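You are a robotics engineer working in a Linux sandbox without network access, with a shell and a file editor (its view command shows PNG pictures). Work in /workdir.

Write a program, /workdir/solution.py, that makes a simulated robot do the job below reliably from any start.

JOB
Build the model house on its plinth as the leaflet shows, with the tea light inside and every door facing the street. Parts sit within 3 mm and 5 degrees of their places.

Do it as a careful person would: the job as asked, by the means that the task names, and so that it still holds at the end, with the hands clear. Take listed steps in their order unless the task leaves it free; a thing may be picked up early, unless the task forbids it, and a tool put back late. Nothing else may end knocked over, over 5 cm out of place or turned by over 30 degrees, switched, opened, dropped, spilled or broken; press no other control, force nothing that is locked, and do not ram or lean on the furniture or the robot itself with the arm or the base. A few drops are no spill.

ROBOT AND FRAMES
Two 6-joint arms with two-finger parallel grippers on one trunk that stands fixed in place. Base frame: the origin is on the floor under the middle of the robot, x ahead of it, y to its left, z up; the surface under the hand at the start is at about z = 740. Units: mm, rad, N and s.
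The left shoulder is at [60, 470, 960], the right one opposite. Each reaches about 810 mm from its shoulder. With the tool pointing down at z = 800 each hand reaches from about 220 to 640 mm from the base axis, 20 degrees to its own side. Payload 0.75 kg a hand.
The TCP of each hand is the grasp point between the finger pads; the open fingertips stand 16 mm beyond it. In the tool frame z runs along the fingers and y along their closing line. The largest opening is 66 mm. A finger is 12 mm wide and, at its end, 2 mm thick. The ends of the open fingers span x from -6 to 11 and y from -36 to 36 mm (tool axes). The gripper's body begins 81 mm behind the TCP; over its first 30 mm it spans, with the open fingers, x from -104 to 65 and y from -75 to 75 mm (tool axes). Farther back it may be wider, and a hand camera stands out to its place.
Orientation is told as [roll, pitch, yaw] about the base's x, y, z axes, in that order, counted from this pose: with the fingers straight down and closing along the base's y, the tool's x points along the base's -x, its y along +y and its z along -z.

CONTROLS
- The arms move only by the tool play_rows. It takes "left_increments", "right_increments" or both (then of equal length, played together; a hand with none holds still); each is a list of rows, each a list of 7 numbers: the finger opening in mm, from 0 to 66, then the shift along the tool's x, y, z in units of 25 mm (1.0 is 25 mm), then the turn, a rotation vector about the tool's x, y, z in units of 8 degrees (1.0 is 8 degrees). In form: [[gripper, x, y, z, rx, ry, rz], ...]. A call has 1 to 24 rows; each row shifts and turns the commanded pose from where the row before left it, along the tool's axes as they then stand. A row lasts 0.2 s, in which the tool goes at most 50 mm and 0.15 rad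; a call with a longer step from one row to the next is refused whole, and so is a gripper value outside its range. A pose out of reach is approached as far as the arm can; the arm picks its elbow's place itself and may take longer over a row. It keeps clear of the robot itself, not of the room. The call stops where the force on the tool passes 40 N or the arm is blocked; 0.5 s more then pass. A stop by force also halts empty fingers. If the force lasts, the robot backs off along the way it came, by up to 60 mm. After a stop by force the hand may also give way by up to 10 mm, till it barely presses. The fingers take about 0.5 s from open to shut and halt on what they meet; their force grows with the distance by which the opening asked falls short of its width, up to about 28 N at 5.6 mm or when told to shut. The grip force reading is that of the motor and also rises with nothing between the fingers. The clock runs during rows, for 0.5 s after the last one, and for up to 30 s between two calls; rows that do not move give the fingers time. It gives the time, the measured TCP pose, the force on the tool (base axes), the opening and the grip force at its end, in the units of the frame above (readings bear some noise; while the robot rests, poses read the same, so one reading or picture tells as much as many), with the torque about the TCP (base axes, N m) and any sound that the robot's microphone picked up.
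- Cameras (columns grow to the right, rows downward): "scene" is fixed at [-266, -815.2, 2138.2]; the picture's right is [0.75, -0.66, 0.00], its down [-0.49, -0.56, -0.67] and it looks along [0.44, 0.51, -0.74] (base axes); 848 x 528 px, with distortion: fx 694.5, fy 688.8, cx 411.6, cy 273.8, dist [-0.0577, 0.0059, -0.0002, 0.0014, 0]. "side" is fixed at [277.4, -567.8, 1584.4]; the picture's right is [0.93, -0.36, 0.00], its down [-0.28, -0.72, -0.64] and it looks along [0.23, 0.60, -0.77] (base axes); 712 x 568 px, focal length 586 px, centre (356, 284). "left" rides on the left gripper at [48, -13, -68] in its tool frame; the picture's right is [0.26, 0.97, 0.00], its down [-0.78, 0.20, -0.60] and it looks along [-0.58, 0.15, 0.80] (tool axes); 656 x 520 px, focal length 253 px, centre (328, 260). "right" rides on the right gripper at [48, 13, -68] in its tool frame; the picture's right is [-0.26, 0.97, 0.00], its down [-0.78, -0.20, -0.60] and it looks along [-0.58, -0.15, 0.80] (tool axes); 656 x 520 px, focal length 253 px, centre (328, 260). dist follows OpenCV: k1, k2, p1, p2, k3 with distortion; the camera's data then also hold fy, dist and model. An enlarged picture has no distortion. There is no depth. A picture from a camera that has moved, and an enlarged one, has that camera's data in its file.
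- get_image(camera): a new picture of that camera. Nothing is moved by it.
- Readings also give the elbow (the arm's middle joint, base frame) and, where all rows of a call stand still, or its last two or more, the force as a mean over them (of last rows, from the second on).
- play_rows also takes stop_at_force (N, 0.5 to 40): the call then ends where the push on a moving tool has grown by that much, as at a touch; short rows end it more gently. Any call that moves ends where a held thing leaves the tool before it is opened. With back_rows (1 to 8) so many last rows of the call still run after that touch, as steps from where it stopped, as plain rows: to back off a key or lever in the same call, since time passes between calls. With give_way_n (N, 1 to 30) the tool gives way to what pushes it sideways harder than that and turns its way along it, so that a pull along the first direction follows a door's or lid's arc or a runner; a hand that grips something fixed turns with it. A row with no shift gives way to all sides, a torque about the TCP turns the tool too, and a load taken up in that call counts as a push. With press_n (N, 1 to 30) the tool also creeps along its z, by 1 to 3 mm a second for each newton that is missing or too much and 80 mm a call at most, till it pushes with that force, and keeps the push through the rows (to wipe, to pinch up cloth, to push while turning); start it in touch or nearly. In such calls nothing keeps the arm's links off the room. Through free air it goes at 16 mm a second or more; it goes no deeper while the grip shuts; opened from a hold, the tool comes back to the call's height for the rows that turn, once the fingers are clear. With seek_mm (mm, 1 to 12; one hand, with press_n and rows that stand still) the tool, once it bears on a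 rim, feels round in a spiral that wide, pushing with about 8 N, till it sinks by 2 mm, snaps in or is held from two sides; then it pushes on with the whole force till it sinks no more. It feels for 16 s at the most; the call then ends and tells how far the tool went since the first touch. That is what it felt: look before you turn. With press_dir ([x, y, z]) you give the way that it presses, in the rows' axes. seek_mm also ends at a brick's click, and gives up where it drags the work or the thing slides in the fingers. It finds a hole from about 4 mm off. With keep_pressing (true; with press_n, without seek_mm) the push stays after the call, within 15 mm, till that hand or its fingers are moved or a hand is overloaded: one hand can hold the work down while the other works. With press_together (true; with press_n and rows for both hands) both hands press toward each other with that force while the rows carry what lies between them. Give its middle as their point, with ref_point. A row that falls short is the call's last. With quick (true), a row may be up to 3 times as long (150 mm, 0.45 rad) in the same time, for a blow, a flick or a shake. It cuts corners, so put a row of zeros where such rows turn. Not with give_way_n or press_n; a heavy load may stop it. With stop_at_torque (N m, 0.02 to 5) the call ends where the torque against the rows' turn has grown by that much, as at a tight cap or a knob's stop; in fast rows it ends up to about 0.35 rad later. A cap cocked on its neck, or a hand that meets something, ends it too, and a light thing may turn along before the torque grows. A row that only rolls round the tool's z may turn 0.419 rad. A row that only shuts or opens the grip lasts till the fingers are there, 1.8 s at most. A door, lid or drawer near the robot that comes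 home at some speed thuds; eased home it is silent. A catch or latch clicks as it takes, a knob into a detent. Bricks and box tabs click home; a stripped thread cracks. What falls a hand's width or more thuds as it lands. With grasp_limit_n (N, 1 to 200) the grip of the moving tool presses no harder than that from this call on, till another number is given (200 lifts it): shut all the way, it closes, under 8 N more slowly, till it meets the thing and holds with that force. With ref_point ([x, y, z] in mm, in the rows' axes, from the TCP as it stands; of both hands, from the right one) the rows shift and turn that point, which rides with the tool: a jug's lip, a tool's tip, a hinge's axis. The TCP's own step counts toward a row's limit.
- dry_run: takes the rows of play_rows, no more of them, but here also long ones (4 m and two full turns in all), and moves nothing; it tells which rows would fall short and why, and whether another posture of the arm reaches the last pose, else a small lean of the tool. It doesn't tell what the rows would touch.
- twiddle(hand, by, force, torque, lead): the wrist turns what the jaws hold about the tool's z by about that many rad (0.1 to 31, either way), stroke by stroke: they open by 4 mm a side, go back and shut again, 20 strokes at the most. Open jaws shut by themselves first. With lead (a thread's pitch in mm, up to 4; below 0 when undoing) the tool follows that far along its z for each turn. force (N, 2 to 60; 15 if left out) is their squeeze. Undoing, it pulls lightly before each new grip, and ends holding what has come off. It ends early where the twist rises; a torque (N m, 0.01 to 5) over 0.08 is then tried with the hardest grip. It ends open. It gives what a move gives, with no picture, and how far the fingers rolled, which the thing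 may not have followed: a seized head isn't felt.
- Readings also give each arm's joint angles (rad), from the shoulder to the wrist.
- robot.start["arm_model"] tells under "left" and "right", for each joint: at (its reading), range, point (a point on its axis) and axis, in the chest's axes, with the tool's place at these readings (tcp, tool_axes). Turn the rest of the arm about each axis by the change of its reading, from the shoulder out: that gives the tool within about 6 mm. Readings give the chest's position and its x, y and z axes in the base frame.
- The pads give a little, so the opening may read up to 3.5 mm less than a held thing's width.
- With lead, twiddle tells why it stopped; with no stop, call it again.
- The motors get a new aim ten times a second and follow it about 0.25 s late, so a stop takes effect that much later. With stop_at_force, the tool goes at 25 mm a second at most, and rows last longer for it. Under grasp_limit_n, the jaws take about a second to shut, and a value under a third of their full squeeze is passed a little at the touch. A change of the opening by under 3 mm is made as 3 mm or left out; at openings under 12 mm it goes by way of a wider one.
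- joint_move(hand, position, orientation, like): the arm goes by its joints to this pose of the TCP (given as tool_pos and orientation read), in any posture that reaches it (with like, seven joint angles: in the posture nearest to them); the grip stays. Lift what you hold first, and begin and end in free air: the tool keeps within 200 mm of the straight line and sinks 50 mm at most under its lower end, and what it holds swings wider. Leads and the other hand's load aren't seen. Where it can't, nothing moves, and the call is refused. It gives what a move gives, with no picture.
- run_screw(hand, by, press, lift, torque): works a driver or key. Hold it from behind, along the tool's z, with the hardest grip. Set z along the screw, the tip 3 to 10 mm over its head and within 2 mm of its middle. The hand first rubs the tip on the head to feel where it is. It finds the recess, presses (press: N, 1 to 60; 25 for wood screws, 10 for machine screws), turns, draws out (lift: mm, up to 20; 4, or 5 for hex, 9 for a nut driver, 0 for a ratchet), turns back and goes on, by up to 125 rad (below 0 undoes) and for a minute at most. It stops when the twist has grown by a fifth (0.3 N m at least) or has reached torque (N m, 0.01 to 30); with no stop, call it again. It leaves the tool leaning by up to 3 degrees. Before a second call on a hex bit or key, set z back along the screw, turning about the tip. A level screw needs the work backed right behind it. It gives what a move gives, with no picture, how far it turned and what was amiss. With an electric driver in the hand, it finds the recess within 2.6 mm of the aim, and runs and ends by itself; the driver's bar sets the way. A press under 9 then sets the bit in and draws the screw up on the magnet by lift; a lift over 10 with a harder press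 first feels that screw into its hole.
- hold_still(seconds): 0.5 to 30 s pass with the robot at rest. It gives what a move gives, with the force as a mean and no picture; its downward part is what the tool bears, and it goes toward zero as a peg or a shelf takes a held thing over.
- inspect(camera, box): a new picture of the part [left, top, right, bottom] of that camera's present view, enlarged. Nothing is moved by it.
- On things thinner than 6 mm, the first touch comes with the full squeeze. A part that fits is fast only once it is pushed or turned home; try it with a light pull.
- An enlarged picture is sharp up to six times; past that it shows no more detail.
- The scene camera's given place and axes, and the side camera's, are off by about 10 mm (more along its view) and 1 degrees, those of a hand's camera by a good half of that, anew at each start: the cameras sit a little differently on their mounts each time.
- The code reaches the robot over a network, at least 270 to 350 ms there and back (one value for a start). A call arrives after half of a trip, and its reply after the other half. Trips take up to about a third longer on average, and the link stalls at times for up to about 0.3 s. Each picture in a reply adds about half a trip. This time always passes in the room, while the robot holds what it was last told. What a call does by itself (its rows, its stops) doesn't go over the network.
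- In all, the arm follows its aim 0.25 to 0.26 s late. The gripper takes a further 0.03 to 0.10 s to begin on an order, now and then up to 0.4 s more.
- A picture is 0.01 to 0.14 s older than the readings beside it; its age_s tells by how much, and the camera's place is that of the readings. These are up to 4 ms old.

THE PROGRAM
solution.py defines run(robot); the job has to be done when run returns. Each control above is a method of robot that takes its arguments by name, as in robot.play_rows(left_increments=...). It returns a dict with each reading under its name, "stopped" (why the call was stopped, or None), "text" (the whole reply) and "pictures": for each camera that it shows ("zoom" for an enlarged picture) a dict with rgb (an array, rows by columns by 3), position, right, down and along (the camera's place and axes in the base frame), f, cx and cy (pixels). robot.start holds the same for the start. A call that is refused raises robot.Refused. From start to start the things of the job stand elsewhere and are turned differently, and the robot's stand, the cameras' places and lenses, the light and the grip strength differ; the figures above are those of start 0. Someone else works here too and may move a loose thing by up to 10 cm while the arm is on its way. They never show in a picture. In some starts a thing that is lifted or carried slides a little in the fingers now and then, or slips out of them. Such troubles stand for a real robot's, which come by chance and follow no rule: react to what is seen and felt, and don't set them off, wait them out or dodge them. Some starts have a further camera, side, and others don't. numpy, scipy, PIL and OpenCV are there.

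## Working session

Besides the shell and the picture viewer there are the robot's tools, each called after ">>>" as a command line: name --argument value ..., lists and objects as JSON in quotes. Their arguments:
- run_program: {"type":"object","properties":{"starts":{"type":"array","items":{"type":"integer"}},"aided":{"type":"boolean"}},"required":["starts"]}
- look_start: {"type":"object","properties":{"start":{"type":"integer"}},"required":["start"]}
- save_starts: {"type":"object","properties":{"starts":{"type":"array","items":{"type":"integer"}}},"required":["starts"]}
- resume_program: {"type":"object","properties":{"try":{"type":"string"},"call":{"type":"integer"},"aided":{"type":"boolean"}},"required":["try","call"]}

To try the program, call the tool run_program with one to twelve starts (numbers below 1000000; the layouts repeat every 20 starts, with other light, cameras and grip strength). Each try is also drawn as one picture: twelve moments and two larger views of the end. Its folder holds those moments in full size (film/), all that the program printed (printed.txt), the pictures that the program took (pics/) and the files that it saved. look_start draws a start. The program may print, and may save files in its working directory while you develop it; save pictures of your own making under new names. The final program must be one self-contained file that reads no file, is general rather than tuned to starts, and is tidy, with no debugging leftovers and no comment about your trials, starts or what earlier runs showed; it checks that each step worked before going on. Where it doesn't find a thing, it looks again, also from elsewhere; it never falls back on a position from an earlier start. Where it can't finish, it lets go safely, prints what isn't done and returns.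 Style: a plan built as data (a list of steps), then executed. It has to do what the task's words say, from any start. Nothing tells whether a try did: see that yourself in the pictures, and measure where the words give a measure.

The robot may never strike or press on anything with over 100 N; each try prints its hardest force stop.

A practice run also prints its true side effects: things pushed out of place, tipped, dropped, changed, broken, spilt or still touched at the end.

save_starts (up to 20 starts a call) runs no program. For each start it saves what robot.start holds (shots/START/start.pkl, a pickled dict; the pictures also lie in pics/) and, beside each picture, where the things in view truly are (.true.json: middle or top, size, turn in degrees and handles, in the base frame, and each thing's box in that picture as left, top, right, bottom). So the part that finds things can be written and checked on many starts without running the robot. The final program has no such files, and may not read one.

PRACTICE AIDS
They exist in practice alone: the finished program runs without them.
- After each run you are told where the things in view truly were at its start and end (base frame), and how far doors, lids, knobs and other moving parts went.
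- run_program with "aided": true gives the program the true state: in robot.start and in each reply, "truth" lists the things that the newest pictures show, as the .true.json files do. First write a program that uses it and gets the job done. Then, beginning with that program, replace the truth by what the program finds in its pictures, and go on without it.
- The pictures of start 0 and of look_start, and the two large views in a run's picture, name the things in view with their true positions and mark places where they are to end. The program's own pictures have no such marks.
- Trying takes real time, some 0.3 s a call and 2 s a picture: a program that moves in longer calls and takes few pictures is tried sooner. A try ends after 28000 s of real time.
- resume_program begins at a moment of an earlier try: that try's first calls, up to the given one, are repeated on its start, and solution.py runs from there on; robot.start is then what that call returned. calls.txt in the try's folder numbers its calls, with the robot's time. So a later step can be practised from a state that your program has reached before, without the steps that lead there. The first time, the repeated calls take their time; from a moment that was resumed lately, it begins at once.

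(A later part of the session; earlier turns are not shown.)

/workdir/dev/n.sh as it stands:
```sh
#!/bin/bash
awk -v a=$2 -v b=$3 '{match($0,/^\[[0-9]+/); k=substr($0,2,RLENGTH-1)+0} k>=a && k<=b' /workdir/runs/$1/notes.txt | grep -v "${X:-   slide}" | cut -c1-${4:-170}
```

```bash
cd /workdir && cat src/k_build.py
```

```text
# ----------------------------------------------------------------------------------------------
# Carrying the steps out
# ----------------------------------------------------------------------------------------------

MOVES_PER_STEP, FINAL_CHECKS = 26, 2
AIMS = np.concatenate([np.zeros((2, 3)), circle(1.5, 0, 6)[[0, 3, 1, 4, 2, 5]]])
SEATED_WITHIN = spread((2.6, 2.6, 3.0), (3.5, 3.5, 4))


class Builder:
    def __init__(self, robot):
        self.arms = {hand: Arm(robot, hand) for hand in ("right", "left")}
        self.site = Site(self.arms)
        self.built, self.places, self.lost, self.alarms = {}, {}, [], []
        self.working, self.house_in_doubt = self.arms["left"], False

    def loose_parts(self, name=None):
        return [part for part in self.site.parts if part not in self.built.values() and name in (None, part.name)]

    def open_steps(self):
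        return [step for step in STEPS if step.title not in self.built]

    # -- Looking around

    def use(self, arm):
        """Parks the other arm, where it overlooks the table."""
        other = self.working
        if other not in (arm, None):
            pose = shift(330, other.side * 330, 1020) @ turn(2, -other.side * 35 * DEG) @ frame((0, 0, 0), FINGERS_DOWN)
            other.asked = other.asked if other.holding else WIDEST
            other.travel(other.link.joints_for(pose), self.site.obstacles())
        self.working = arm
        return arm

    def arm_near(self, place):
        aside = place[1] - self.site.plinth.middle[1]
        return self.use(self.working if abs(aside) < 60 else self.arms["left" if aside > 0 else "right"])

    def explore(self):
        """Finds the plinth, learns the arms' faults at it, and finds the parts on the boards beside it."""
        site, areas = self.site, []
        for arm in self.arms.values():
            site.calibrate(self.use(arm))
            areas.append(site.survey(arm, apply(site.plinth.pose, [15, arm.side * 255, -PLINTH_HEIGHT]), 185))
        self.lost = [(name, None) for name in site.census([step.part for step in STEPS], areas)]
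        for area in areas:
            site.census(["board"], [area])
        site.unexplored = []
        self.built["plinth"], self.places["plinth"] = site.plinth, site.plinth.pose
        for step in STEPS:
            self.places[step.title] = self.places[step.on] @ shift(*step.seat)

    def lose(self, part):
        self.site.parts.remove(part)
        self.lost.append((part.name, part.middle))

    def seek_lost(self, needed):
        """Looks for the lost parts where they were last and, if the needed one is among them, all over."""
        table = self.site.plinth.pose @ shift(z=-PLINTH_HEIGHT)
        top = max(part.corners[:, 2].max() for part in self.built.values())
        house = table[:3, 3], 110, top + 40 - TABLE_HEIGHT
        places = [(np.array([*last[:2], TABLE_HEIGHT]), 150, 0) for _, last in self.lost if last is not None]
        near_house = any(np.linalg.norm(middle - house[0]) < 130 for middle, _, _ in places)
        self.comb(places + [house] * near_house)
        if not self.loose_parts(needed):
            middles = (0, 0), (15, -270), (-180, -150), (-180, 150), (15, 270)
            self.comb([(apply(table, [x, y, 0]), 170, 0) for x, y in middles] + [house])

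    def comb(self, places):
        """Looks for the lost parts in these places: for such as lie flat, then for such as lean on something."""
        missing, areas = [name for name, _ in self.lost], []
        for middle, half, height in places:
            if missing:
                areas.append(self.site.survey(self.arm_near(middle), middle, half, height))
                missing = self.site.census(missing, areas[-1:])
                self.lost = [(name, None) for name in missing]
        for area in areas:
            if area.high[2] == area.low[2]:
                missing = self.site.census(missing, [area._replace(high=area.high + 50 * Z)])
                self.lost = [(name, None) for name in missing]

    def examine(self, part):
        """Makes sure from two sides how the part lies; it is lost if it is not there."""
        views = self.site.close_views(self.arm_near(part.middle), part.corners, part.pose[:3, 0])
        search = self.site.search(part, *views)
        seen = search.near(part.pose, spread(10, 15))
        if seen:
            seen = seen if part.confirmed else search.right_way_round(seen, 1.05)
            part.pose, part.examined = nearest_twin(part.kind, seen.pose, part.pose), True
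            if part.can_roll:
                part.pose = part.pose @ turn(2, np.arctan2(part.pose[2, 1], part.pose[2, 0]))
                if part.name == "lamp":
                    self.site.note_peg(part, views)
        else:
            self.lose(part)

    def notice_changes(self):
        """Gives True if a loose part seems gone from its place, unless it has been found there again before."""
        views = [arm.snap() for arm in self.arms.values()]
        gone = [part for part in self.loose_parts() if any(self.site.deserted(part, view) for view in views)
                and all(np.linalg.norm(part.middle - place) > 6 for place in self.alarms)]
        for part in gone:
            self.alarms.append(part.middle)
            self.lose(part)
        return bool(gone)

    # -- Checking the house

    def in_place(self, step, pose):
        place = self.places[step.title]
        return (np.abs(gap(nearest_twin(KINDS[step.part], pose, place), place)) < SEATED_WITHIN).all()

    def check_house(self):
        """Looks the house over. From the first part that seems out of place on, the steps count as open again.

        A part that sits in its place vouches for the one under it.
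        """
        site, vouched = self.site, set()
        done = [step for step in STEPS if step.title in self.built]
        points = np.concatenate([part.corners for part in self.built.values()])
        views = site.close_views(self.arm_near(site.plinth.middle), points, site.plinth.pose[:3, 0])
        fit(views, [site.plinth], site.parts, 1.5)
        views = [view.believe(spread(0.3, 0.05)) for view in views]
        for step in reversed(done):
            part = self.built[step.title]
            if step.title not in vouched:
                if not site.shows(part, views):
                    continue
                seen = site.search(part, *views).fitted(part.pose, spread(2, 2))
                part.examined = seen.edges > CRISP - 0.1 and seen.colour > 0 and self.in_place(step, seen.pose)
            if part.examined:
                vouched.add(step.on)
        for step in list(itertools.dropwhile(lambda step: self.built[step.title].examined, done)):
            del self.built[step.title]
        self.house_in_doubt = False

    # -- Picking up

    def pick(self, part, transfer):
        """Grasps and lifts the part. Gives False if a close look shows that things do not lie as was thought."""
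        arm, grasp, site = self.use(transfer.arm), transfer.grasp, self.site
        arm.asked = WIDEST
        arm.travel(arm.link.joints_for(backed(skewed(part.pose @ grasp.tool, transfer.skew))), site.obstacles())
        if self.notice_changes():
            return False
        seen = site.search(part, arm.snap(part.corners, 25)).near(part.pose, spread((8, 8, 4), (4, 4, 12)))
        if not seen or displacement(part.kind, seen.pose, part.pose) > 9:
            part.examined = False
            part.failed_grasps.append(grasp.tool)
            return False
        part.pose = nearest_twin(part.kind, seen.pose, part.pose)
        tool = skewed(part.pose @ grasp.tool, transfer.skew)
        room, arm.asked = best_opening(arm, tool, grasp.width, part, site.obstacles(but=part))
        if room < LEAST_ROOM / 2:
            return False
        part.examined = False
        part.failed_grasps.append(grasp.tool)
        arm.slide(backed(tool, 24))
        seen = site.search(part, arm.snap(part.corners, 15)).fitted(part.pose, spread(1.2, 1.2))
        if seen.edges < CRISP - 0.07 or displacement(part.kind, seen.pose, part.pose) > 6:
            arm.slide(backed(tool))
            return False
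        part.pose = nearest_twin(part.kind, seen.pose, part.pose)
        arm.settle(skewed(part.pose @ grasp.tool, transfer.skew), np.clip(room / 2, 0.8, 1.5))
        self.grip(arm, part, grasp)
        self.lift(arm)
        self.look_in_hand(arm)
        part.failed_grasps.pop()
        return True

    def grip(self, arm, part, grasp):
        opening = arm.asked
        arm.set_fingers(0)
        arm.load = Load(part, inv(grasp.tool), grasp.width)
        if not arm.holding:
            arm.load = None
            arm.set_fingers(opening)
            raise Mishap(f"the fingers do not close on the {part.name} as they should")
        self.site.parts.remove(part)
        part.confirmed = False

    def lift(self, arm):
        """Takes the held part straight up, or first out from under what overhangs it."""
        outward, cloud = -unit(arm.tool[:3, 2] * [1, 1, 0]), arm.cloud()
        ways = [[shift(*distance * outward + height * Z) @ arm.tool for height in (3, 12, 25, 40)]
                for distance in (0, 15, 30, 45)]
        above = [part for part in self.built.values() if part.corners[:, 2].min() > arm.load.thing.middle[2]]
        way = max(ways, key=lambda way: clearance(cloud, way, above, 0, False))
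        if way is not ways[0]:
            arm.slide(way[0])
        arm.slide(way[-1])

    def look_in_hand(self, arm, around=()):
        """Corrects the grip from a picture of the held part and of the things around."""
        part, grip, _ = arm.load
        if not arm.holding:
            raise Mishap(f"the {part.name} is not in the hand")
        part.pose = arm.tool @ grip
        view = arm.snap(np.concatenate([part.corners, *(thing.corners for thing in around)]), 10)
        seen = self.site.search(part, view).pinched(arm.tool @ grip, arm.tool @ shift(*PAD))
        if not seen:
            raise Mishap(f"the {part.name} is not made out in the hand")
        part.pose = nearest_twin(part.kind, seen.pose, part.pose)
        if part.name == "lamp":
            self.site.note_peg(part, [view])
        arm.load = arm.load._replace(grip=inv(arm.tool) @ part.pose)
        return view

    # -- Putting down

    def require_room(self, arm, pose):
        """Makes sure that the part, as it sits in the hand now, can be put at this pose."""
        part, grip, width = arm.load
        tool = pose @ inv(grip)
        room = best_opening(arm, tool, width, Thing(part.name, pose), self.site.obstacles())[0]
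        if room < -0.5 or not workable(arm.link.joints_for(tool), -0.01):
            raise Mishap(f"the {part.name} sits badly in the hand")

    def bring(self, arm, pose):
        """Takes the held part over this pose, and straight down to it."""
        below = [thing.corners[:, 2].max() for thing in self.site.things if thing.name != "surround"
                 and np.linalg.norm((thing.middle - pose[:3, 3])[:2]) < 90]
        rise = max(0, max(below, default=0) + 15 - pose[2, 3])
        arm.travel(arm.link.joints_for(shift(z=rise + 8) @ pose @ inv(arm.load.grip)), self.site.obstacles())
        arm.carry_to(pose, 0, CAREFUL)

    def let_go(self, arm):
        """Opens the fingers as far as there is room, and draws back."""
        arm.relax()
        part, grip, width = arm.load
        part.pose, arm.load = arm.tool @ grip, None
        opening = best_opening(arm, arm.tool, width, part, self.site.obstacles())[1]
        self.site.parts.append(part)
        arm.set_fingers(opening)
        arm.glide(arm.link.joints_for(np.array([backed(arm.tool, 20), backed(arm.tool)])), CAREFUL)
        return part

    def set_down(self, arm, pose):
        self.require_room(arm, pose)
        self.bring(arm, shift(z=22) @ pose)
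        self.look_in_hand(arm)
        arm.line_up(pose, 6, 3)
        if arm.press(pose, 0.5, 0) > 5:
            raise Mishap("the resting place is not free")
        self.let_go(arm).examined = np.abs(pose[2, :3]).max() > 0.99

    def seat(self, arm, step, twin):
        """Puts the held part in its place, looking afresh and trying again if it meets a rim."""
        place, support = self.places[step.title] @ twin, self.built[step.on]
        entry = shift(*self.site.plinth.pose[:3, :3] @ step.entry) @ place
        self.require_room(arm, place)
        self.bring(arm, entry)
        for aim in AIMS:
            view = self.look_in_hand(arm, [support])
            self.require_room(arm, place)
            self.house_in_doubt = True
            goal = shift(*aim) @ self.as_reached(arm, view, support) @ inv(support.pose) @ place
            arm.line_up(goal, step.depth + 3.5, 0.8)
            if arm.press(goal, step.push, step.depth) < max(2.8, 0.45 * step.depth):
                break
            arm.relax()
            arm.slide(shift(z=step.entry[2] - arm.offset(goal)[2]) @ arm.tool)
            arm.carry_to(entry, 0, CAREFUL)
        else:
            raise Mishap(f"the {step.title} does not go in")
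        for _ in range(3):
            off = gap(arm.tool @ arm.load.grip, place)
            if np.hypot(*off[:2]) > 1.2 or abs(off[5]) > 1.2 * DEG:
                arm.carry_to(place, off[2] - 0.5, touching=True)
        self.let_go(arm)

    def as_reached(self, arm, view, support):
        """Where the support is by the arm's own reckoning, going by the view of it and of the plinth."""
        reckoned, held = view.pose, arm.load.thing
        seen = [self.site.plinth]
        if support is not self.site.plinth:
            seen.append(Thing(support.name, support.pose).believe(spread((1.2, 1.2, 0.2), (0.2, 0.2, 1.5))))
        others = [held, *(thing for thing in self.site.parts if thing is not support)]
        view.believe(spread(1.0, 0.2))
        for reach in 2.5, 0.7:
            held.pose = view.pose @ inv(arm.link.true_mount) @ arm.load.grip
            fit([view], seen, others, reach, 0.2)
        return reckoned @ inv(view.pose) @ seen[-1].pose

    # -- One move

    def uppermost(self, part):
        """The part, or the one that has to go first as it lies on top of it."""
        over = [other for other in self.loose_parts()
                if other.middle[2] > part.middle[2] and lies_over(other, part, part.pose)]
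        return self.uppermost(max(over, key=lambda other: other.middle[2])) if over else part

    def set_aside(self, parts, stages=STAGES[::-1]):
        """The move that takes the first of these parts, for which there is one, out of the way."""
        for part in map(self.uppermost, parts):
            transfer = plan_transfer(self.site, part, resting_places(self.site, part, stages))
            if transfer:
                return part, transfer._replace(final=False)
        raise Mishap("no way is found to get at the part")

    def next_move(self, step):
        """The part to move next for this step, and how: the step's own, or one that is in its way.

        A part that can only be grasped askew is put down once more before it is seated. One that cannot be
        turned upright in the hand is leant so that it tips onto its base.
        """
        place, loose = self.places[step.title], self.loose_parts()
        goals = [place @ twin for twin in twins(KINDS[step.part])]
        for ignored in (), loose:
            plans = [(part, plan_transfer(self.site, part, goals, ignored)) for part in self.loose_parts(step.part)]
            part, transfer = min(plans, key=lambda plan: plan[1].cost if plan[1] else np.inf)
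            if transfer:
                break
        else:
            transfer = part.pose[2, 2] < 0.7 and plan_transfer(self.site, part, leaning_places(self.site, part))
            if transfer:
                return part, transfer._replace(final=False)
            part.examined = False
            raise Mishap(f"no way is found to move the {step.part}")
        others = [other for other in loose if other is not part]
        on_top = [other for other in others if lies_over(other, part, part.pose) or lies_over(other, part, place)]
        if on_top:
            return self.set_aside([max(on_top, key=lambda other: other.middle[2])])
        if not ignored:
            return self.set_aside([part], STAGES) if transfer.final and transfer.skew else (part, transfer)
        tools = [skewed(part.pose @ transfer.grasp.tool, transfer.skew), transfer.pose @ transfer.grasp.tool]
        cloud = transfer.arm.bare_cloud(transfer.grasp.width + 10)
        rooms = {other: clearance(cloud, [*tools, *map(backed, tools)], [other], table=False) for other in others}
        return self.set_aside([other for other in sorted(rooms, key=rooms.get) if rooms[other] < ROOM_ENOUGH])

    def advance(self, step):
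        """Ticks the step off if its part is seen to sit in its place; else makes one move toward that."""
        if self.working.load:
            raise Mishap(f"the {self.working.hand} hand is not free")
        self.seek_lost(step.part)
        place = self.places[step.title]
        for part in sorted(self.loose_parts(step.part), key=lambda part: apart(part.pose, place)[0]):
            if not part.examined:
                self.examine(part)
            if part.examined and self.in_place(step, part.pose):
                part.pose, part.confirmed = place, True
                self.built[step.title], self.house_in_doubt = part, False
                return
        if self.house_in_doubt:
            self.check_house()
        if step is not self.open_steps()[0] or any(last is not None for _, last in self.lost):
            return
        if not self.loose_parts(step.part):
            raise Mishap(f"the {step.part} is not found")
        part, transfer = self.next_move(step)
        if not part.examined:
            self.examine(part)
        elif self.pick(part, transfer):
            if transfer.final:
                self.seat(transfer.arm, step, inv(place) @ transfer.pose)
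            else:
                self.set_down(transfer.arm, transfer.pose)

    def recover(self):
        """After a mishap: puts down what is still held, or notes where it was lost, and frees the hand."""
        arm, site = self.working, self.site
        if arm.holding:
            self.withdraw(arm, shift(z=30) @ arm.tool)
            pose = refuge(site, arm)
            self.bring(arm, shift(z=22) @ pose)
            arm.press(pose, 0.5, 0)
            self.let_go(arm)
            return
        if arm.load:
            part, grip, width = arm.load
            part.pose, arm.load = arm.tool @ grip, None
            self.lost.append((part.name, part.middle))
            self.house_in_doubt |= np.linalg.norm((part.middle - site.plinth.middle)[:2]) < 150
            arm.set_fingers(max(arm.opening, width) + 6)
        self.withdraw(arm, backed(arm.tool, 50))

    def withdraw(self, arm, goal):
        """Slides the tool to the goal if it is close to something and has more room there."""
        here, there = (clearance(arm.cloud(), [tool], self.site.obstacles(), 20) for tool in (arm.tool, goal))
        if there > here and workable(arm.link.joints_for(goal), -0.05):
            arm.slide(goal)

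    # -- The whole job

    def attempt(self, action, *arguments):
        """Does the action; after any fault the hand is freed before anything else. Gives True if it went well."""
        for index, action in enumerate([partial(action, *arguments), *[self.recover] * 3]):
            try:
                action()
                return index == 0
            except Exception as fault:
                print(f"{type(fault).__name__}: {fault}.")
        return False

    def build(self):
        """Works through the steps in their order, checks the whole house, and mends what is amiss."""
        patience = {step.title: MOVES_PER_STEP for step in STEPS}
        for checks_left in range(FINAL_CHECKS, -1, -1):
            while self.open_steps():
                step = self.open_steps()[0]
                patience[step.title] -= 1 if self.attempt(self.advance, step) else 2
                if patience[step.title] < 0 and step.title not in self.built:
                    return
            if checks_left and self.attempt(self.check_house) and not self.open_steps():
                return


def run(robot):
    builder = Builder(robot)
    hands_free = all(builder.attempt(arm.come_in) for arm in builder.arms.values())
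    if hands_free and any(builder.attempt(builder.explore) for _ in range(3)):
        builder.build()
    builder.attempt(builder.use, None)
    undone = [step.title for step in builder.open_steps()]
    print(f"Not done: {', '.join(undone)}." if undone else "The house is built.")
```

```bash
cd /workdir && bash dev/n.sh 026_start225 800 1010 190 | head -80; cat dev/v2.py | head -50; ls -la runs/026_start225
```

```text
[800 2096s]  view246 hand roof 0.42/0.83 slid [-0.   0.3 -0.9] [-0.2  0.8  0.2]
[804 2109s]  view247 hand roof 0.66/0.83 slid [ 0.2  0.  -0.2] [ 0.1 -0.  -0.1]
[804 2109s]   support [0. 0. 0.] [0. 0. 0.] reckoned [-0.8  0.8 -0.6] [-0.1 -0.  -0. ]
[808 2117s]   pressed [0.5 0.3 1. ]
[810 2120s]   fingers 66.0 -> 66.0
[816 2138s]  view249 roof NOT SEEN
[816 2138s]  LOSE roof [570.  -21.2 917.7] y180 t0 view249
[822 2160s]  IN PLACE upper trough [-0.6  0.2 -0.3] [-0.5  0.5 -0.1]
[822 2160s]  IN PLACE lower trough [-0.9  1.5  0.4] [ 0.3 -0.7  0.4]
[822 2160s]   hidden tea light
[822 2160s]  CHECKED house, open: ['pink storey'] view251
[829 2176s]   MISSING ['roof']
[837 2201s]   MISSING ['roof']
[837 2201s]   MISSING ['roof']
[842 2217s]  view259 pink storey NOT SEEN
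[842 2217s]  LOSE pink storey [570.2 -22.  891. ] y0 t0 view259
[849 2233s]   MISSING ['roof', 'pink storey']
[857 2258s]   found roof [569.  -20.7 914.1] y-180 t5 0.95/0.57
[857 2258s]   MISSING ['pink storey']
[857 2258s]   MISSING ['pink storey']
[865 2287s]   MISSING ['pink storey']
[873 2312s]   MISSING ['pink storey']
[881 2337s]   MISSING ['pink storey']
[889 2362s]   MISSING ['pink storey']
[897 2387s]   MISSING ['pink storey']
[905 2414s]   MISSING ['pink storey']
[905 2414s]   MISSING ['pink storey']
[905 2414s]   MISSING ['pink storey']
[905 2414s]   MISSING ['pink storey']
[905 2414s]   MISSING ['pink storey']
[905 2414s]   MISSING ['pink storey']
[905 2414s] PRINT Mishap: the pink storey is not found.
[913 2446s]   MISSING ['pink storey']
[921 2471s]   MISSING ['pink storey']
[929 2497s]   MISSING ['pink storey']
[937 2521s]   MISSING ['pink storey']
[945 2546s]   MISSING ['pink storey']
[953 2572s]   found pink storey [567.2 -20.4 885.7] y-0 t7 0.94/0.69
[958 2588s]  view303 pink storey 0.86/0.82 moved [ 2.7 -2.3  2.5] [-3.1 -3.8 -0. ]
[958 2588s]  IN PLACE pink storey [-2.5  0.9 -2.6] [ 1.   1.7 -0.1]
[958 2588s]  IN PLACE upper trough [0. 0. 0.] [0. 0. 0.]
[964 2611s]  view305 roof 1.07/0.84 moved [-1.2 -0.9  2.5] [-1.   4.4 -0.3]
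[964 2611s]  IN PLACE roof [-1.7  0.4 -0.9] [-0.2 -0.1 -0.2]
[970 2636s]  view307 hut 0.65/0.81 moved [-0.2  0.  -0.8] [0.4 1.5 0.4]
[970 2636s] PLAN stair hut : hut [ 442.9 -178.6  766.5] y-25 t15 right w47 at [ 0.  0. 21.] 7v 10^ skew 0 cost 27 [ 358. -127.  740.]
[975 2646s]  view310 hut 0.94/0.77 moved [-1.2 -0.4  0.2] [ 0.  1. -0.]
[977 2650s]  view311 last hut 0.97/0.80 moved [-0.   0.   0.2] [-0.1  0.3 -0. ]
[980 2656s]   fingers 0 -> 46.0
[982 2658s]  view312 hand hut 0.97/0.80 slid [-0.8  1.1  0.7] [-0.2 -3.2 -0.2]
[986 2669s]  view313 hand hut 0.93/0.81 slid [0.  0.  0.1] [-0.   0.5 -0.1]
[990 2676s]   pressed [ 0.2  0.7 -0.1]
[992 2679s]   fingers 63.0 -> 62.9
[993 2681s] PLAN stair hut : hut [ 357.8 -126.2  761.2] y140 t0 right w47 at [-8.  0. 21.] 60v 60v skew 0 cost 19 FINAL
[997 2686s]  view316 hut 0.80/0.78 moved [-0.7  0.7  1. ] [ 0.1  0.  -0.1]
[999 2689s]  view317 last hut 0.81/0.78 moved [ 0.2 -0.1 -0.2] [-0.   0.2  0.3]
[1002 2695s]   fingers 0 -> 46.5
[1004 2697s]  view318 hand hut 0.58/0.81 slid [0.2 0.5 1.2] [-0.1  0.5 -0.2]
[1008 2712s]  view319 hand hut 0.89/0.79 slid [-0. -0.  0.] [-0.3 -0.5 -0.1]
[1008 2712s]   support [0. 0. 0.] [0. 0. 0.] reckoned [-0.9  0.9 -0.6] [-0.1 -0.1 -0.2]
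from lab import *
import sys
# usage: run:i,i,i ... ; env K=before|after|none
ims=[]; key=os.environ.get('K','after')
for a in sys.argv[1:]:
    run,idx=a.split(':'); V=views_of(run)
    for i in idx.split(','):
        d=V[int(i)]; v=unpack(d)
        if key=='after': v.pose=d['pose_after']
        im=v.rgb.copy() if key=='none' else overlay(v,things_of(d,key))
        im=np.ascontiguousarray(im); cv2.putText(im,f'{run[-7:]} {i}',(4,18),0,0.6,(255,255,0),2); ims.append(im)
n=int(os.environ.get('N',3)); w=int(os.environ.get('W',520)); h=w*520//656
ims=[cv2.resize(i,(w,h),interpolation=cv2.INTER_AREA) for i in ims]
while len(ims)%n: ims.append(ims[0]*0)
cv2.imwrite('/tmp/m.png',np.vstack([np.hstack(ims[i:i+n]) for i in range(0,len(ims),n)])[...,::-1])
total 351788
drwxr-xr-x  4 agent agent      4096 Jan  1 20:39 .
drwxr-xr-x 89 agent agent      4096 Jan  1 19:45 ..
-rw-r--r--  1 agent agent     24916 Jan  1  1970 calls.txt
drwxr-xr-x  2 agent agent      4096 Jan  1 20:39 film
-rw-r--r--  1 agent agent   1671557 Jan  1  1970 film.png
-rw-r--r--  1 agent agent 358294916 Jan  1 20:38 log.pkl
-rw-r--r--  1 agent agent     51709 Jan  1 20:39 notes.txt
drwxr-xr-x  2 agent agent     28672 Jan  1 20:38 pics
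-rw-r--r--  1 agent agent        99 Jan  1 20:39 printed.txt
-rw-r--r--  1 agent agent    114857 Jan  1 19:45 solution.py
```

```bash
cd /workdir && cat src/e_search.py src/a_colour.py
```

```text
# ----------------------------------------------------------------------------------------------
# Finding a thing in pictures: a search by colour, then a fit to the edges
# ----------------------------------------------------------------------------------------------

CONVINCING, CRISP = 0.56, 0.72
QUARTER_TURNS = [frame(np.zeros(3), axes) for axes in Rotation.create_group("O").as_matrix()]


def lying(kind, up):
    """The pose that rests a thing at height zero, its middle over the origin, with this direction of it up."""
    axis = np.cross(up, Z) if abs(up[2]) < 0.99 else X
    tipped = nudged(np.eye(4), [0, 0, 0, *unit(axis) * np.arccos(up[2])]) @ shift(*-kind.shape.middle)
    return shift(z=-apply(tipped, kind.shape.corners)[:, 2].min()) @ tipped


def twins(kind):
    """The turns after which a thing is the same as before."""
    return [turn(2, 2 * np.pi * i / kind.turns) for i in range(kind.turns)]


def nearest_twin(kind, pose, other):
    """Of the poses that are the same for this kind, the one nearest to the other. A round thing takes any turn."""
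    if kind.looks_round:
        return pose @ turn(2, heading(inv(pose) @ other))
    return min((pose @ twin for twin in twins(kind)), key=lambda twin: apart(twin, other)[1])


def displacement(kind, pose, other):
    """How far the farthest corner has to go from one pose to the other, symmetry allowed for."""
    moved = apply(nearest_twin(kind, pose, other), kind.shape.corners) - apply(other, kind.shape.corners)
    return np.linalg.norm(moved, axis=1).max()


def jostled(poses, middle, doubt, count):
    """For each pose, itself and random poses around it, turned about the thing's middle."""
    steps = RANDOM.normal(size=(len(poses), count, 6)) * doubt * RANDOM.uniform(0.2, 1.3, (len(poses), count, 1))
    steps[:, 0] = 0
    moved = np.repeat(poses[:, None], count, 1)
    turns = Rotation.from_rotvec(steps[..., 3:].reshape(-1, 3)).as_matrix().reshape(len(poses), count, 3, 3)
    moved[..., :3, :3] = turns @ moved[..., :3, :3]
    moved[..., :3, 3] += steps[..., :3] + (poses[:, None, :3, :3] - moved[..., :3, :3]) @ middle
    return moved


class Search:
    """Looks for one kind of thing in some views. Known things may hide it; what the claimed ones cover is not it."""

    def __init__(self, name, views, known=(), claimed=()):
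        self.name, self.kind, self.shape = name, KINDS[name], KINDS[name].shape
        self.views, self.known = views, known
        self.codes = [view.codes_beside(claimed) for view in views]

    def colour(self, poses, count, masks=None):
        """For each pose, the evidence summed over the area that shows, and that area (mm2 at 300 mm).

        Masks tell exactly which spots each view sees; without them that is estimated.
        """
        shape, sums = self.shape, np.zeros((2, len(poses)))
        spots, normals = shape.spots[:count].T.astype(np.float32), shape.spot_normals[:count].T.astype(np.float32)
        for (index, view), first in itertools.product(enumerate(self.views), range(0, len(poses), 2000)):
            local = (inv(view.pose) @ poses[first:first + 2000]).astype(np.float32)
            eyes = unit(-np.einsum("nji,nj->ni", local[:, :3, :3], local[:, :3, 3]) - shape.middle)
            x, y, z = np.moveaxis(local[:, :3, :3] @ spots + local[:, :3, 3:], 1, 0)
            scale = np.float32(view.f) / np.maximum(z, 1)
            columns = np.clip(x * scale + float(view.centre[0] + 0.5), 0, view.size[0] - 1).astype(int)
            rows = np.clip(y * scale + float(view.centre[1] + 0.5), 0, view.size[1] - 1).astype(int)
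            seen = self.codes[index][rows, columns]
            areas = np.maximum(eyes.astype(np.float32) @ normals, 0) * (seen != UNSEEN) * (scale * 300 / view.f) ** 2
            areas *= masks[index] if masks else shape.exposure[(eyes @ DIRECTIONS.T).argmax(1), :count]
            evidence = EVIDENCE[shape.spot_materials[:count], seen]
            sums[:, first:first + 2000] += (areas * evidence).sum(1), areas.sum(1)
        return sums * shape.area / count

    def share_alike(self, places, offsets, codes):
        """For each place, the share of the points around it that show one of the thing's own colours."""
        own = set(self.shape.spot_materials)
        alike = EVIDENCE[list(own - {MATERIALS.index("wood")} or own)].max(0) > 0.8
        pixels = [np.clip(view.project(places[:, None] + offsets)[0] + 0.5, 0, view.size - 1).astype(int)
                  for view in self.views]
        return np.mean([alike[seen[at[..., 1], at[..., 0]]] for seen, at in zip(codes, pixels)], (0, 2))

    def distinct(self, poses, scores, count, spacing, crowd=6):
        """The best poses that differ by the spacing, with no more than a crowd in any one place."""
        poses, chosen = poses[np.argsort(-scores)], []
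        middles = poses[:, :3] @ [*self.shape.middle, 1]
        corners = self.shape.corners[::len(self.shape.corners) // 16 + 1]
        placed = corners @ poses[:, :3, :3].transpose(0, 2, 1) + poses[:, None, :3, 3]
        free, neighbours = np.ones(len(poses), bool), np.zeros(len(poses))
        while free.any() and len(chosen) < count:
            index = free.argmax()
            chosen.append(poses[index])
            neighbours += np.linalg.norm(middles - middles[index], axis=1) < self.shape.radius
            free &= neighbours < crowd
            for twin in twins(self.kind):
                near = np.flatnonzero(free & (np.abs(middles - middles[index]).max(1) < spacing))
                free[near] = np.abs(placed[near] - apply(poses[index] @ twin, corners)).max((1, 2)) > spacing
        return np.array(chosen)

    def shortlist(self, places, weights, stances):
        """The likeliest poses among these stances at these places."""
        poses, weights = np.tile(stances, (len(places), 1, 1)), np.repeat(weights, len(stances))
        poses[:, :3, 3] += np.repeat(places, len(stances), 0)
        kept = np.argsort(-weights * self.colour(poses, 64)[0])[:4000]
        scores = weights[kept] * self.colour(poses[kept], 300)[0]
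        return self.distinct(poses[kept], scores, 20, 0.4 * self.shape.radius, 5)

    def at_rest(self, low, high, level):
        """The likeliest poses in which the thing rests between low and high, at level(places)."""
        pitch = np.clip(np.sort(self.shape.high - self.shape.low)[1] / 7, 4, 14)
        places = grid(np.arange(low[0], high[0], pitch), np.arange(low[1], high[1], pitch), [0.0])
        places[:, 2] = level(places)
        radius = self.shape.radius
        inner = np.concatenate([circle(size * radius, 15, 12) for size in (0.1, 0.25, 0.4, 0.55)])
        within = self.share_alike(places, inner, self.codes)
        places = places[(within > 0.2 * np.sort(within)[-20:][0]) | (np.arange(len(places)) == 0)]
        alone = (1 - self.share_alike(places, circle(1.25 * radius, 15), [view.codes for view in self.views])) ** 2
        return self.shortlist(places, alone, [
            turn(2, yaw * DEG) @ lying(self.kind, up) for up in self.kind.ups
            for yaw in range(0, 360 // self.kind.turns if abs(up[2]) > 0.5 else 360, 20)])

    def anywhere(self, low, high):
        """The likeliest poses, of any height and tilt, in the box from low to high."""
        places = grid(*(np.arange(start, end, 7) for start, end in zip(low, high)))
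        within = self.share_alike(places, 0.45 * self.shape.radius * all_around(30), self.codes)
        turns = QUARTER_TURNS + [frame(np.zeros(3), axes) for axes in Rotation.random(600, RANDOM).as_matrix()]
        return self.shortlist(places[np.argsort(-within)[:250]], np.ones(250), turns @ shift(*-self.shape.middle))

    def lowest(self, poses):
        return (poses[..., 2, :3] @ self.shape.corners.T).min(-1) + poses[..., 2, 3]

    def climb(self, poses, doubt, leeway, rounds):
        """Improves each pose by random steps, while its lowest corner rises or sinks by the leeway at most."""
        start = self.lowest(poses)[:, None]
        for share in np.geomspace(1, 0.15, rounds):
            tried = jostled(poses, self.shape.middle, doubt * share, 36)
            rise = self.lowest(tried) - start
            tried[..., 2, 3] += np.clip(rise, -leeway, leeway) - rise
            scores = self.colour(tried.reshape(-1, 4, 4), 450)[0].reshape(len(poses), -1)
            poses, scores = tried[np.arange(len(poses)), scores.argmax(1)], scores.max(1)
        return poses, scores

    def fitted(self, pose, doubt=spread(4, 6), reach=2.5, about=None):
        """The thing, fitted to the edges from this pose on and rated. Standing upright is a little likelier."""
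        thing = Thing(self.name, pose).believe(doubt, about)
        outlines = fit(self.views, [thing], self.known, reach, finest=0.25)
        for view in self.views:
            view.pose = view.expected
        spots = apply(thing.pose, self.shape.spots[:1500])
        masks = [view.sees(spots, [thing, *self.known]) for view in self.views]
        evidence, shown = self.colour(thing.pose[None], len(spots), masks)[:, 0]
        support = np.concatenate([np.zeros(4), *(outline.support for outline in outlines)])
        thing.colour, thing.edges = evidence / max(shown, 200) / self.kind.vividness, support.mean()
        thing.merit = evidence + 6 * self.shape.spacing * (support - 0.45).sum() + 0.07 * shown * thing.pose[2, 2]
        thing.detail = evidence / 300 + (support - 0.55).sum()
        return thing.believe(None)

    def best(self, poses, doubt, leeway):
        """The best thing that comes of these rough poses, if any is at all like it."""
        poses = self.distinct(*self.climb(poses, doubt, leeway, 14), 7, 5, 2)
        evidence, shown = self.colour(poses, 900)
        things = [self.fitted(pose) for pose in poses[evidence > 0.35 * self.kind.vividness * shown]]
        thing = max(things, key=lambda thing: thing.rating, default=None)
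        return self.right_way_round(thing) if thing and thing.quality > 0.45 else None

    def near(self, pose, doubt):
        """The thing at about this pose, else within the doubt of it, else None."""
        thing = self.fitted(pose, doubt / 3, 3.5)
        if thing.quality < CONVINCING + 0.12 or thing.edges < CRISP:
            poses = jostled(pose[None], self.shape.middle, doubt, 1500)[0]
            poses = self.distinct(poses, self.colour(poses, 300)[0], 8, 4, 8)
            poses = self.distinct(*self.climb(poses, doubt / 3, 20, 12), 4, 2, 4)
            thing = likeliest(thing, map(self.fitted, poses), 1.1)
        return thing if thing.edges > CRISP + (-0.1 if thing.quality > CONVINCING else 0.05) else None

    def pinched(self, pose, pads):
        """Like near, for a thing between the pads: there it can hardly do more than slide and swivel."""
        settle = partial(self.fitted, doubt=spread((3, 1, 3), (1, 6, 1)), reach=3.5, about=pads)
        thing = settle(pose)
        if thing.edges < CRISP + 0.04:
            slips = grid(range(-12, 13, 3), range(-12, 13, 3), range(-40, 41, 5))
            poses = pads @ [shift(x, 0, z) @ turn(1, angle * DEG) for x, z, angle in slips] @ inv(pads) @ pose
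            thing = likeliest(thing, map(settle, self.distinct(poses, self.colour(poses, 300)[0], 6, 5, 6)), 1.15)
        return thing if thing.edges > CRISP - 0.04 else self.near(pose, spread(7, 18))

    def right_way_round(self, thing, loyalty=1.0):
        """The thing, or a better one among the poses that take up about the same room.

        Front and back differ only in a few printed edges, so between these two the detail decides.
        """
        middle, size = shift(*self.shape.middle), self.shape.high - self.shape.low
        poses = [thing.pose @ middle @ quarter @ inv(middle) for quarter in QUARTER_TURNS
                 if np.abs(np.abs(quarter[:3, :3]) @ size / size - 1).max() < 0.3]
        poses = self.distinct(*self.climb(np.array(poses), spread(2.5, 4), 5, 7), 7, 4, 7)
        thing = likeliest(thing, map(self.fitted, poses), loyalty)
        if self.kind.turns > 1:
            return thing
        about_face = self.fitted(thing.pose @ middle @ turn(2, np.pi) @ inv(middle))
        return max(thing, about_face, key=lambda thing: thing.detail)


def likeliest(thing, rivals, loyalty):
    """The thing, unless one of its rivals is better by the factor loyalty."""
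    rival = max(rivals, key=lambda rival: rival.rating)
    return rival if rival.rating > loyalty * thing.rating else thing
# ----------------------------------------------------------------------------------------------
# Colours. A tint is log(red / green), log(blue / green) and log brightness, counted from the paving's.
# ----------------------------------------------------------------------------------------------

# Each material's tint, the drift of its hue with brightness, its scatter, and its share of the background.
PALETTE = {
    "table": ((-0.20, -0.06, -0.30), (0.01, 0.06), (0.02, 0.02, 0.20), 0.35),
    "wood": ((0.13, -0.30, -0.25), (-0.07, 0.20), (0.02, 0.05, 0.28), 0.30),
    "white": ((0.02, -0.03, -0.20), (-0.05, 0.15), (0.03, 0.04, 0.40), 0.02),
    "paving": ((0.00, 0.00, -0.05), (-0.01, 0.07), (0.01, 0.02, 0.15), 0.01),
    "grey": ((-0.01, 0.03, -0.50), (0.03, -0.02), (0.02, 0.05, 0.30), 0.01),
    "dark": ((-0.10, -0.08, -1.35), (0.03, 0.06), (0.09, 0.08, 0.40), 0.01),
    "brown": ((0.01, -0.19, -1.56), (-0.02, 0.09), (0.15, 0.10, 0.30), 0.01),
    "steel": ((0.01, -0.10, -0.49), (-0.05, 0.15), (0.08, 0.10, 0.45), 0.00),
    "yellow": ((0.21, -1.16, -0.83), (-0.11, 0.26), (0.04, 0.22, 0.40), 0.00),
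    "teal": ((-0.75, -0.05, -1.06), (0.12, 0.08), (0.18, 0.10, 0.50), 0.00),
    "pink": ((0.50, 0.06, -0.66), (-0.20, 0.05), (0.07, 0.07, 0.45), 0.00),
    "cream": ((0.10, -0.40, -0.33), (0.02, 0.17), (0.05, 0.09, 0.30), 0.00),
    "green": ((-0.33, -0.44, -1.36), (0.27, 0.14), (0.20, 0.15, 0.35), 0.00),
    "leaf": ((-0.45, -0.75, -1.10), (0.30, 0.40), (0.27, 0.20, 0.30), 0.00),
    "clay": ((0.58, -0.40, -1.05), (-0.22, 0.22), (0.09, 0.07, 0.35), 0.00),
    "red": ((0.80, -0.31, -0.75), (-0.25, 0.14), (0.07, 0.06, 0.30), 0.00),
    "blue": ((-0.30, 0.45, -1.06), (-0.07, 0.08), (0.13, 0.16, 0.35), 0.00),
    "flame": ((0.24, -0.71, -0.37), (-0.24, 0.85), (0.05, 0.22, 0.25), 0.00),
}
MATERIALS = list(PALETTE)
USUAL_PAVING, CAMERA_SCATTER = np.array([0.01, -0.10, 5.17]), np.array([0.025, 0.03, 0.13])
TINT_LOW, TINT_STEP, TINT_COUNT = np.array([-1.7, -2.3, -3.3]), np.array([0.04, 0.05, 0.17]), (80, 68, 24)
UNSEEN = int(np.prod(TINT_COUNT))


def tints(rgb):
    red, green, blue = np.moveaxis(np.log(rgb.astype(np.float32) + 6), -1, 0)
    return np.stack([red - green, blue - green, (red + green + blue) / 3], -1)


def tint_codes(values):
    cells = np.rint((values - TINT_LOW) / TINT_STEP).astype(int)
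    return np.ravel_multi_index(np.moveaxis(cells, -1, 0), TINT_COUNT, mode="clip")


def tint_tables():
    """By tint code: how usual it is in the background, and how strongly it speaks for each material instead."""
    values = TINT_LOW + TINT_STEP * np.indices(TINT_COUNT).reshape(3, -1).T
    densities, background = [], 0.04
    for tint, drift, scatter, share in PALETTE.values():
        off, scatter = values - tint, np.hypot(scatter, CAMERA_SCATTER)
        off[:, :2] -= off[:, 2:] * drift
        densities.append(0.074 / scatter.prod() * (1 + ((off / scatter) ** 2).sum(1) / 5) ** -4)
        background = background + share * densities[-1]
    evidence = np.clip(np.log(np.array(densities) / background), -2.5, 2.5)
    return np.log(background), np.pad(evidence, ((0, 0), (0, 1))).astype(np.float32)


USUALNESS, EVIDENCE = tint_tables()


def likely_paving(rgb):
    """The tint that the paving would have in a picture which mostly shows the table and the boards."""
    values = tints(cv2.resize(rgb, (64, 50), interpolation=cv2.INTER_AREA)).reshape(-1, 3)
    guesses = USUAL_PAVING + TINT_STEP * grid(range(-10, 11), range(-10, 11), range(-5, 4))
    return max(guesses, key=lambda guess: USUALNESS[tint_codes(values - guess)].sum())
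```

```bash
cd /workdir && K=none N=3 W=520 python3 dev/v2.py 026_start225:50,249,251,259,303,305
```

```text
(no output)
```

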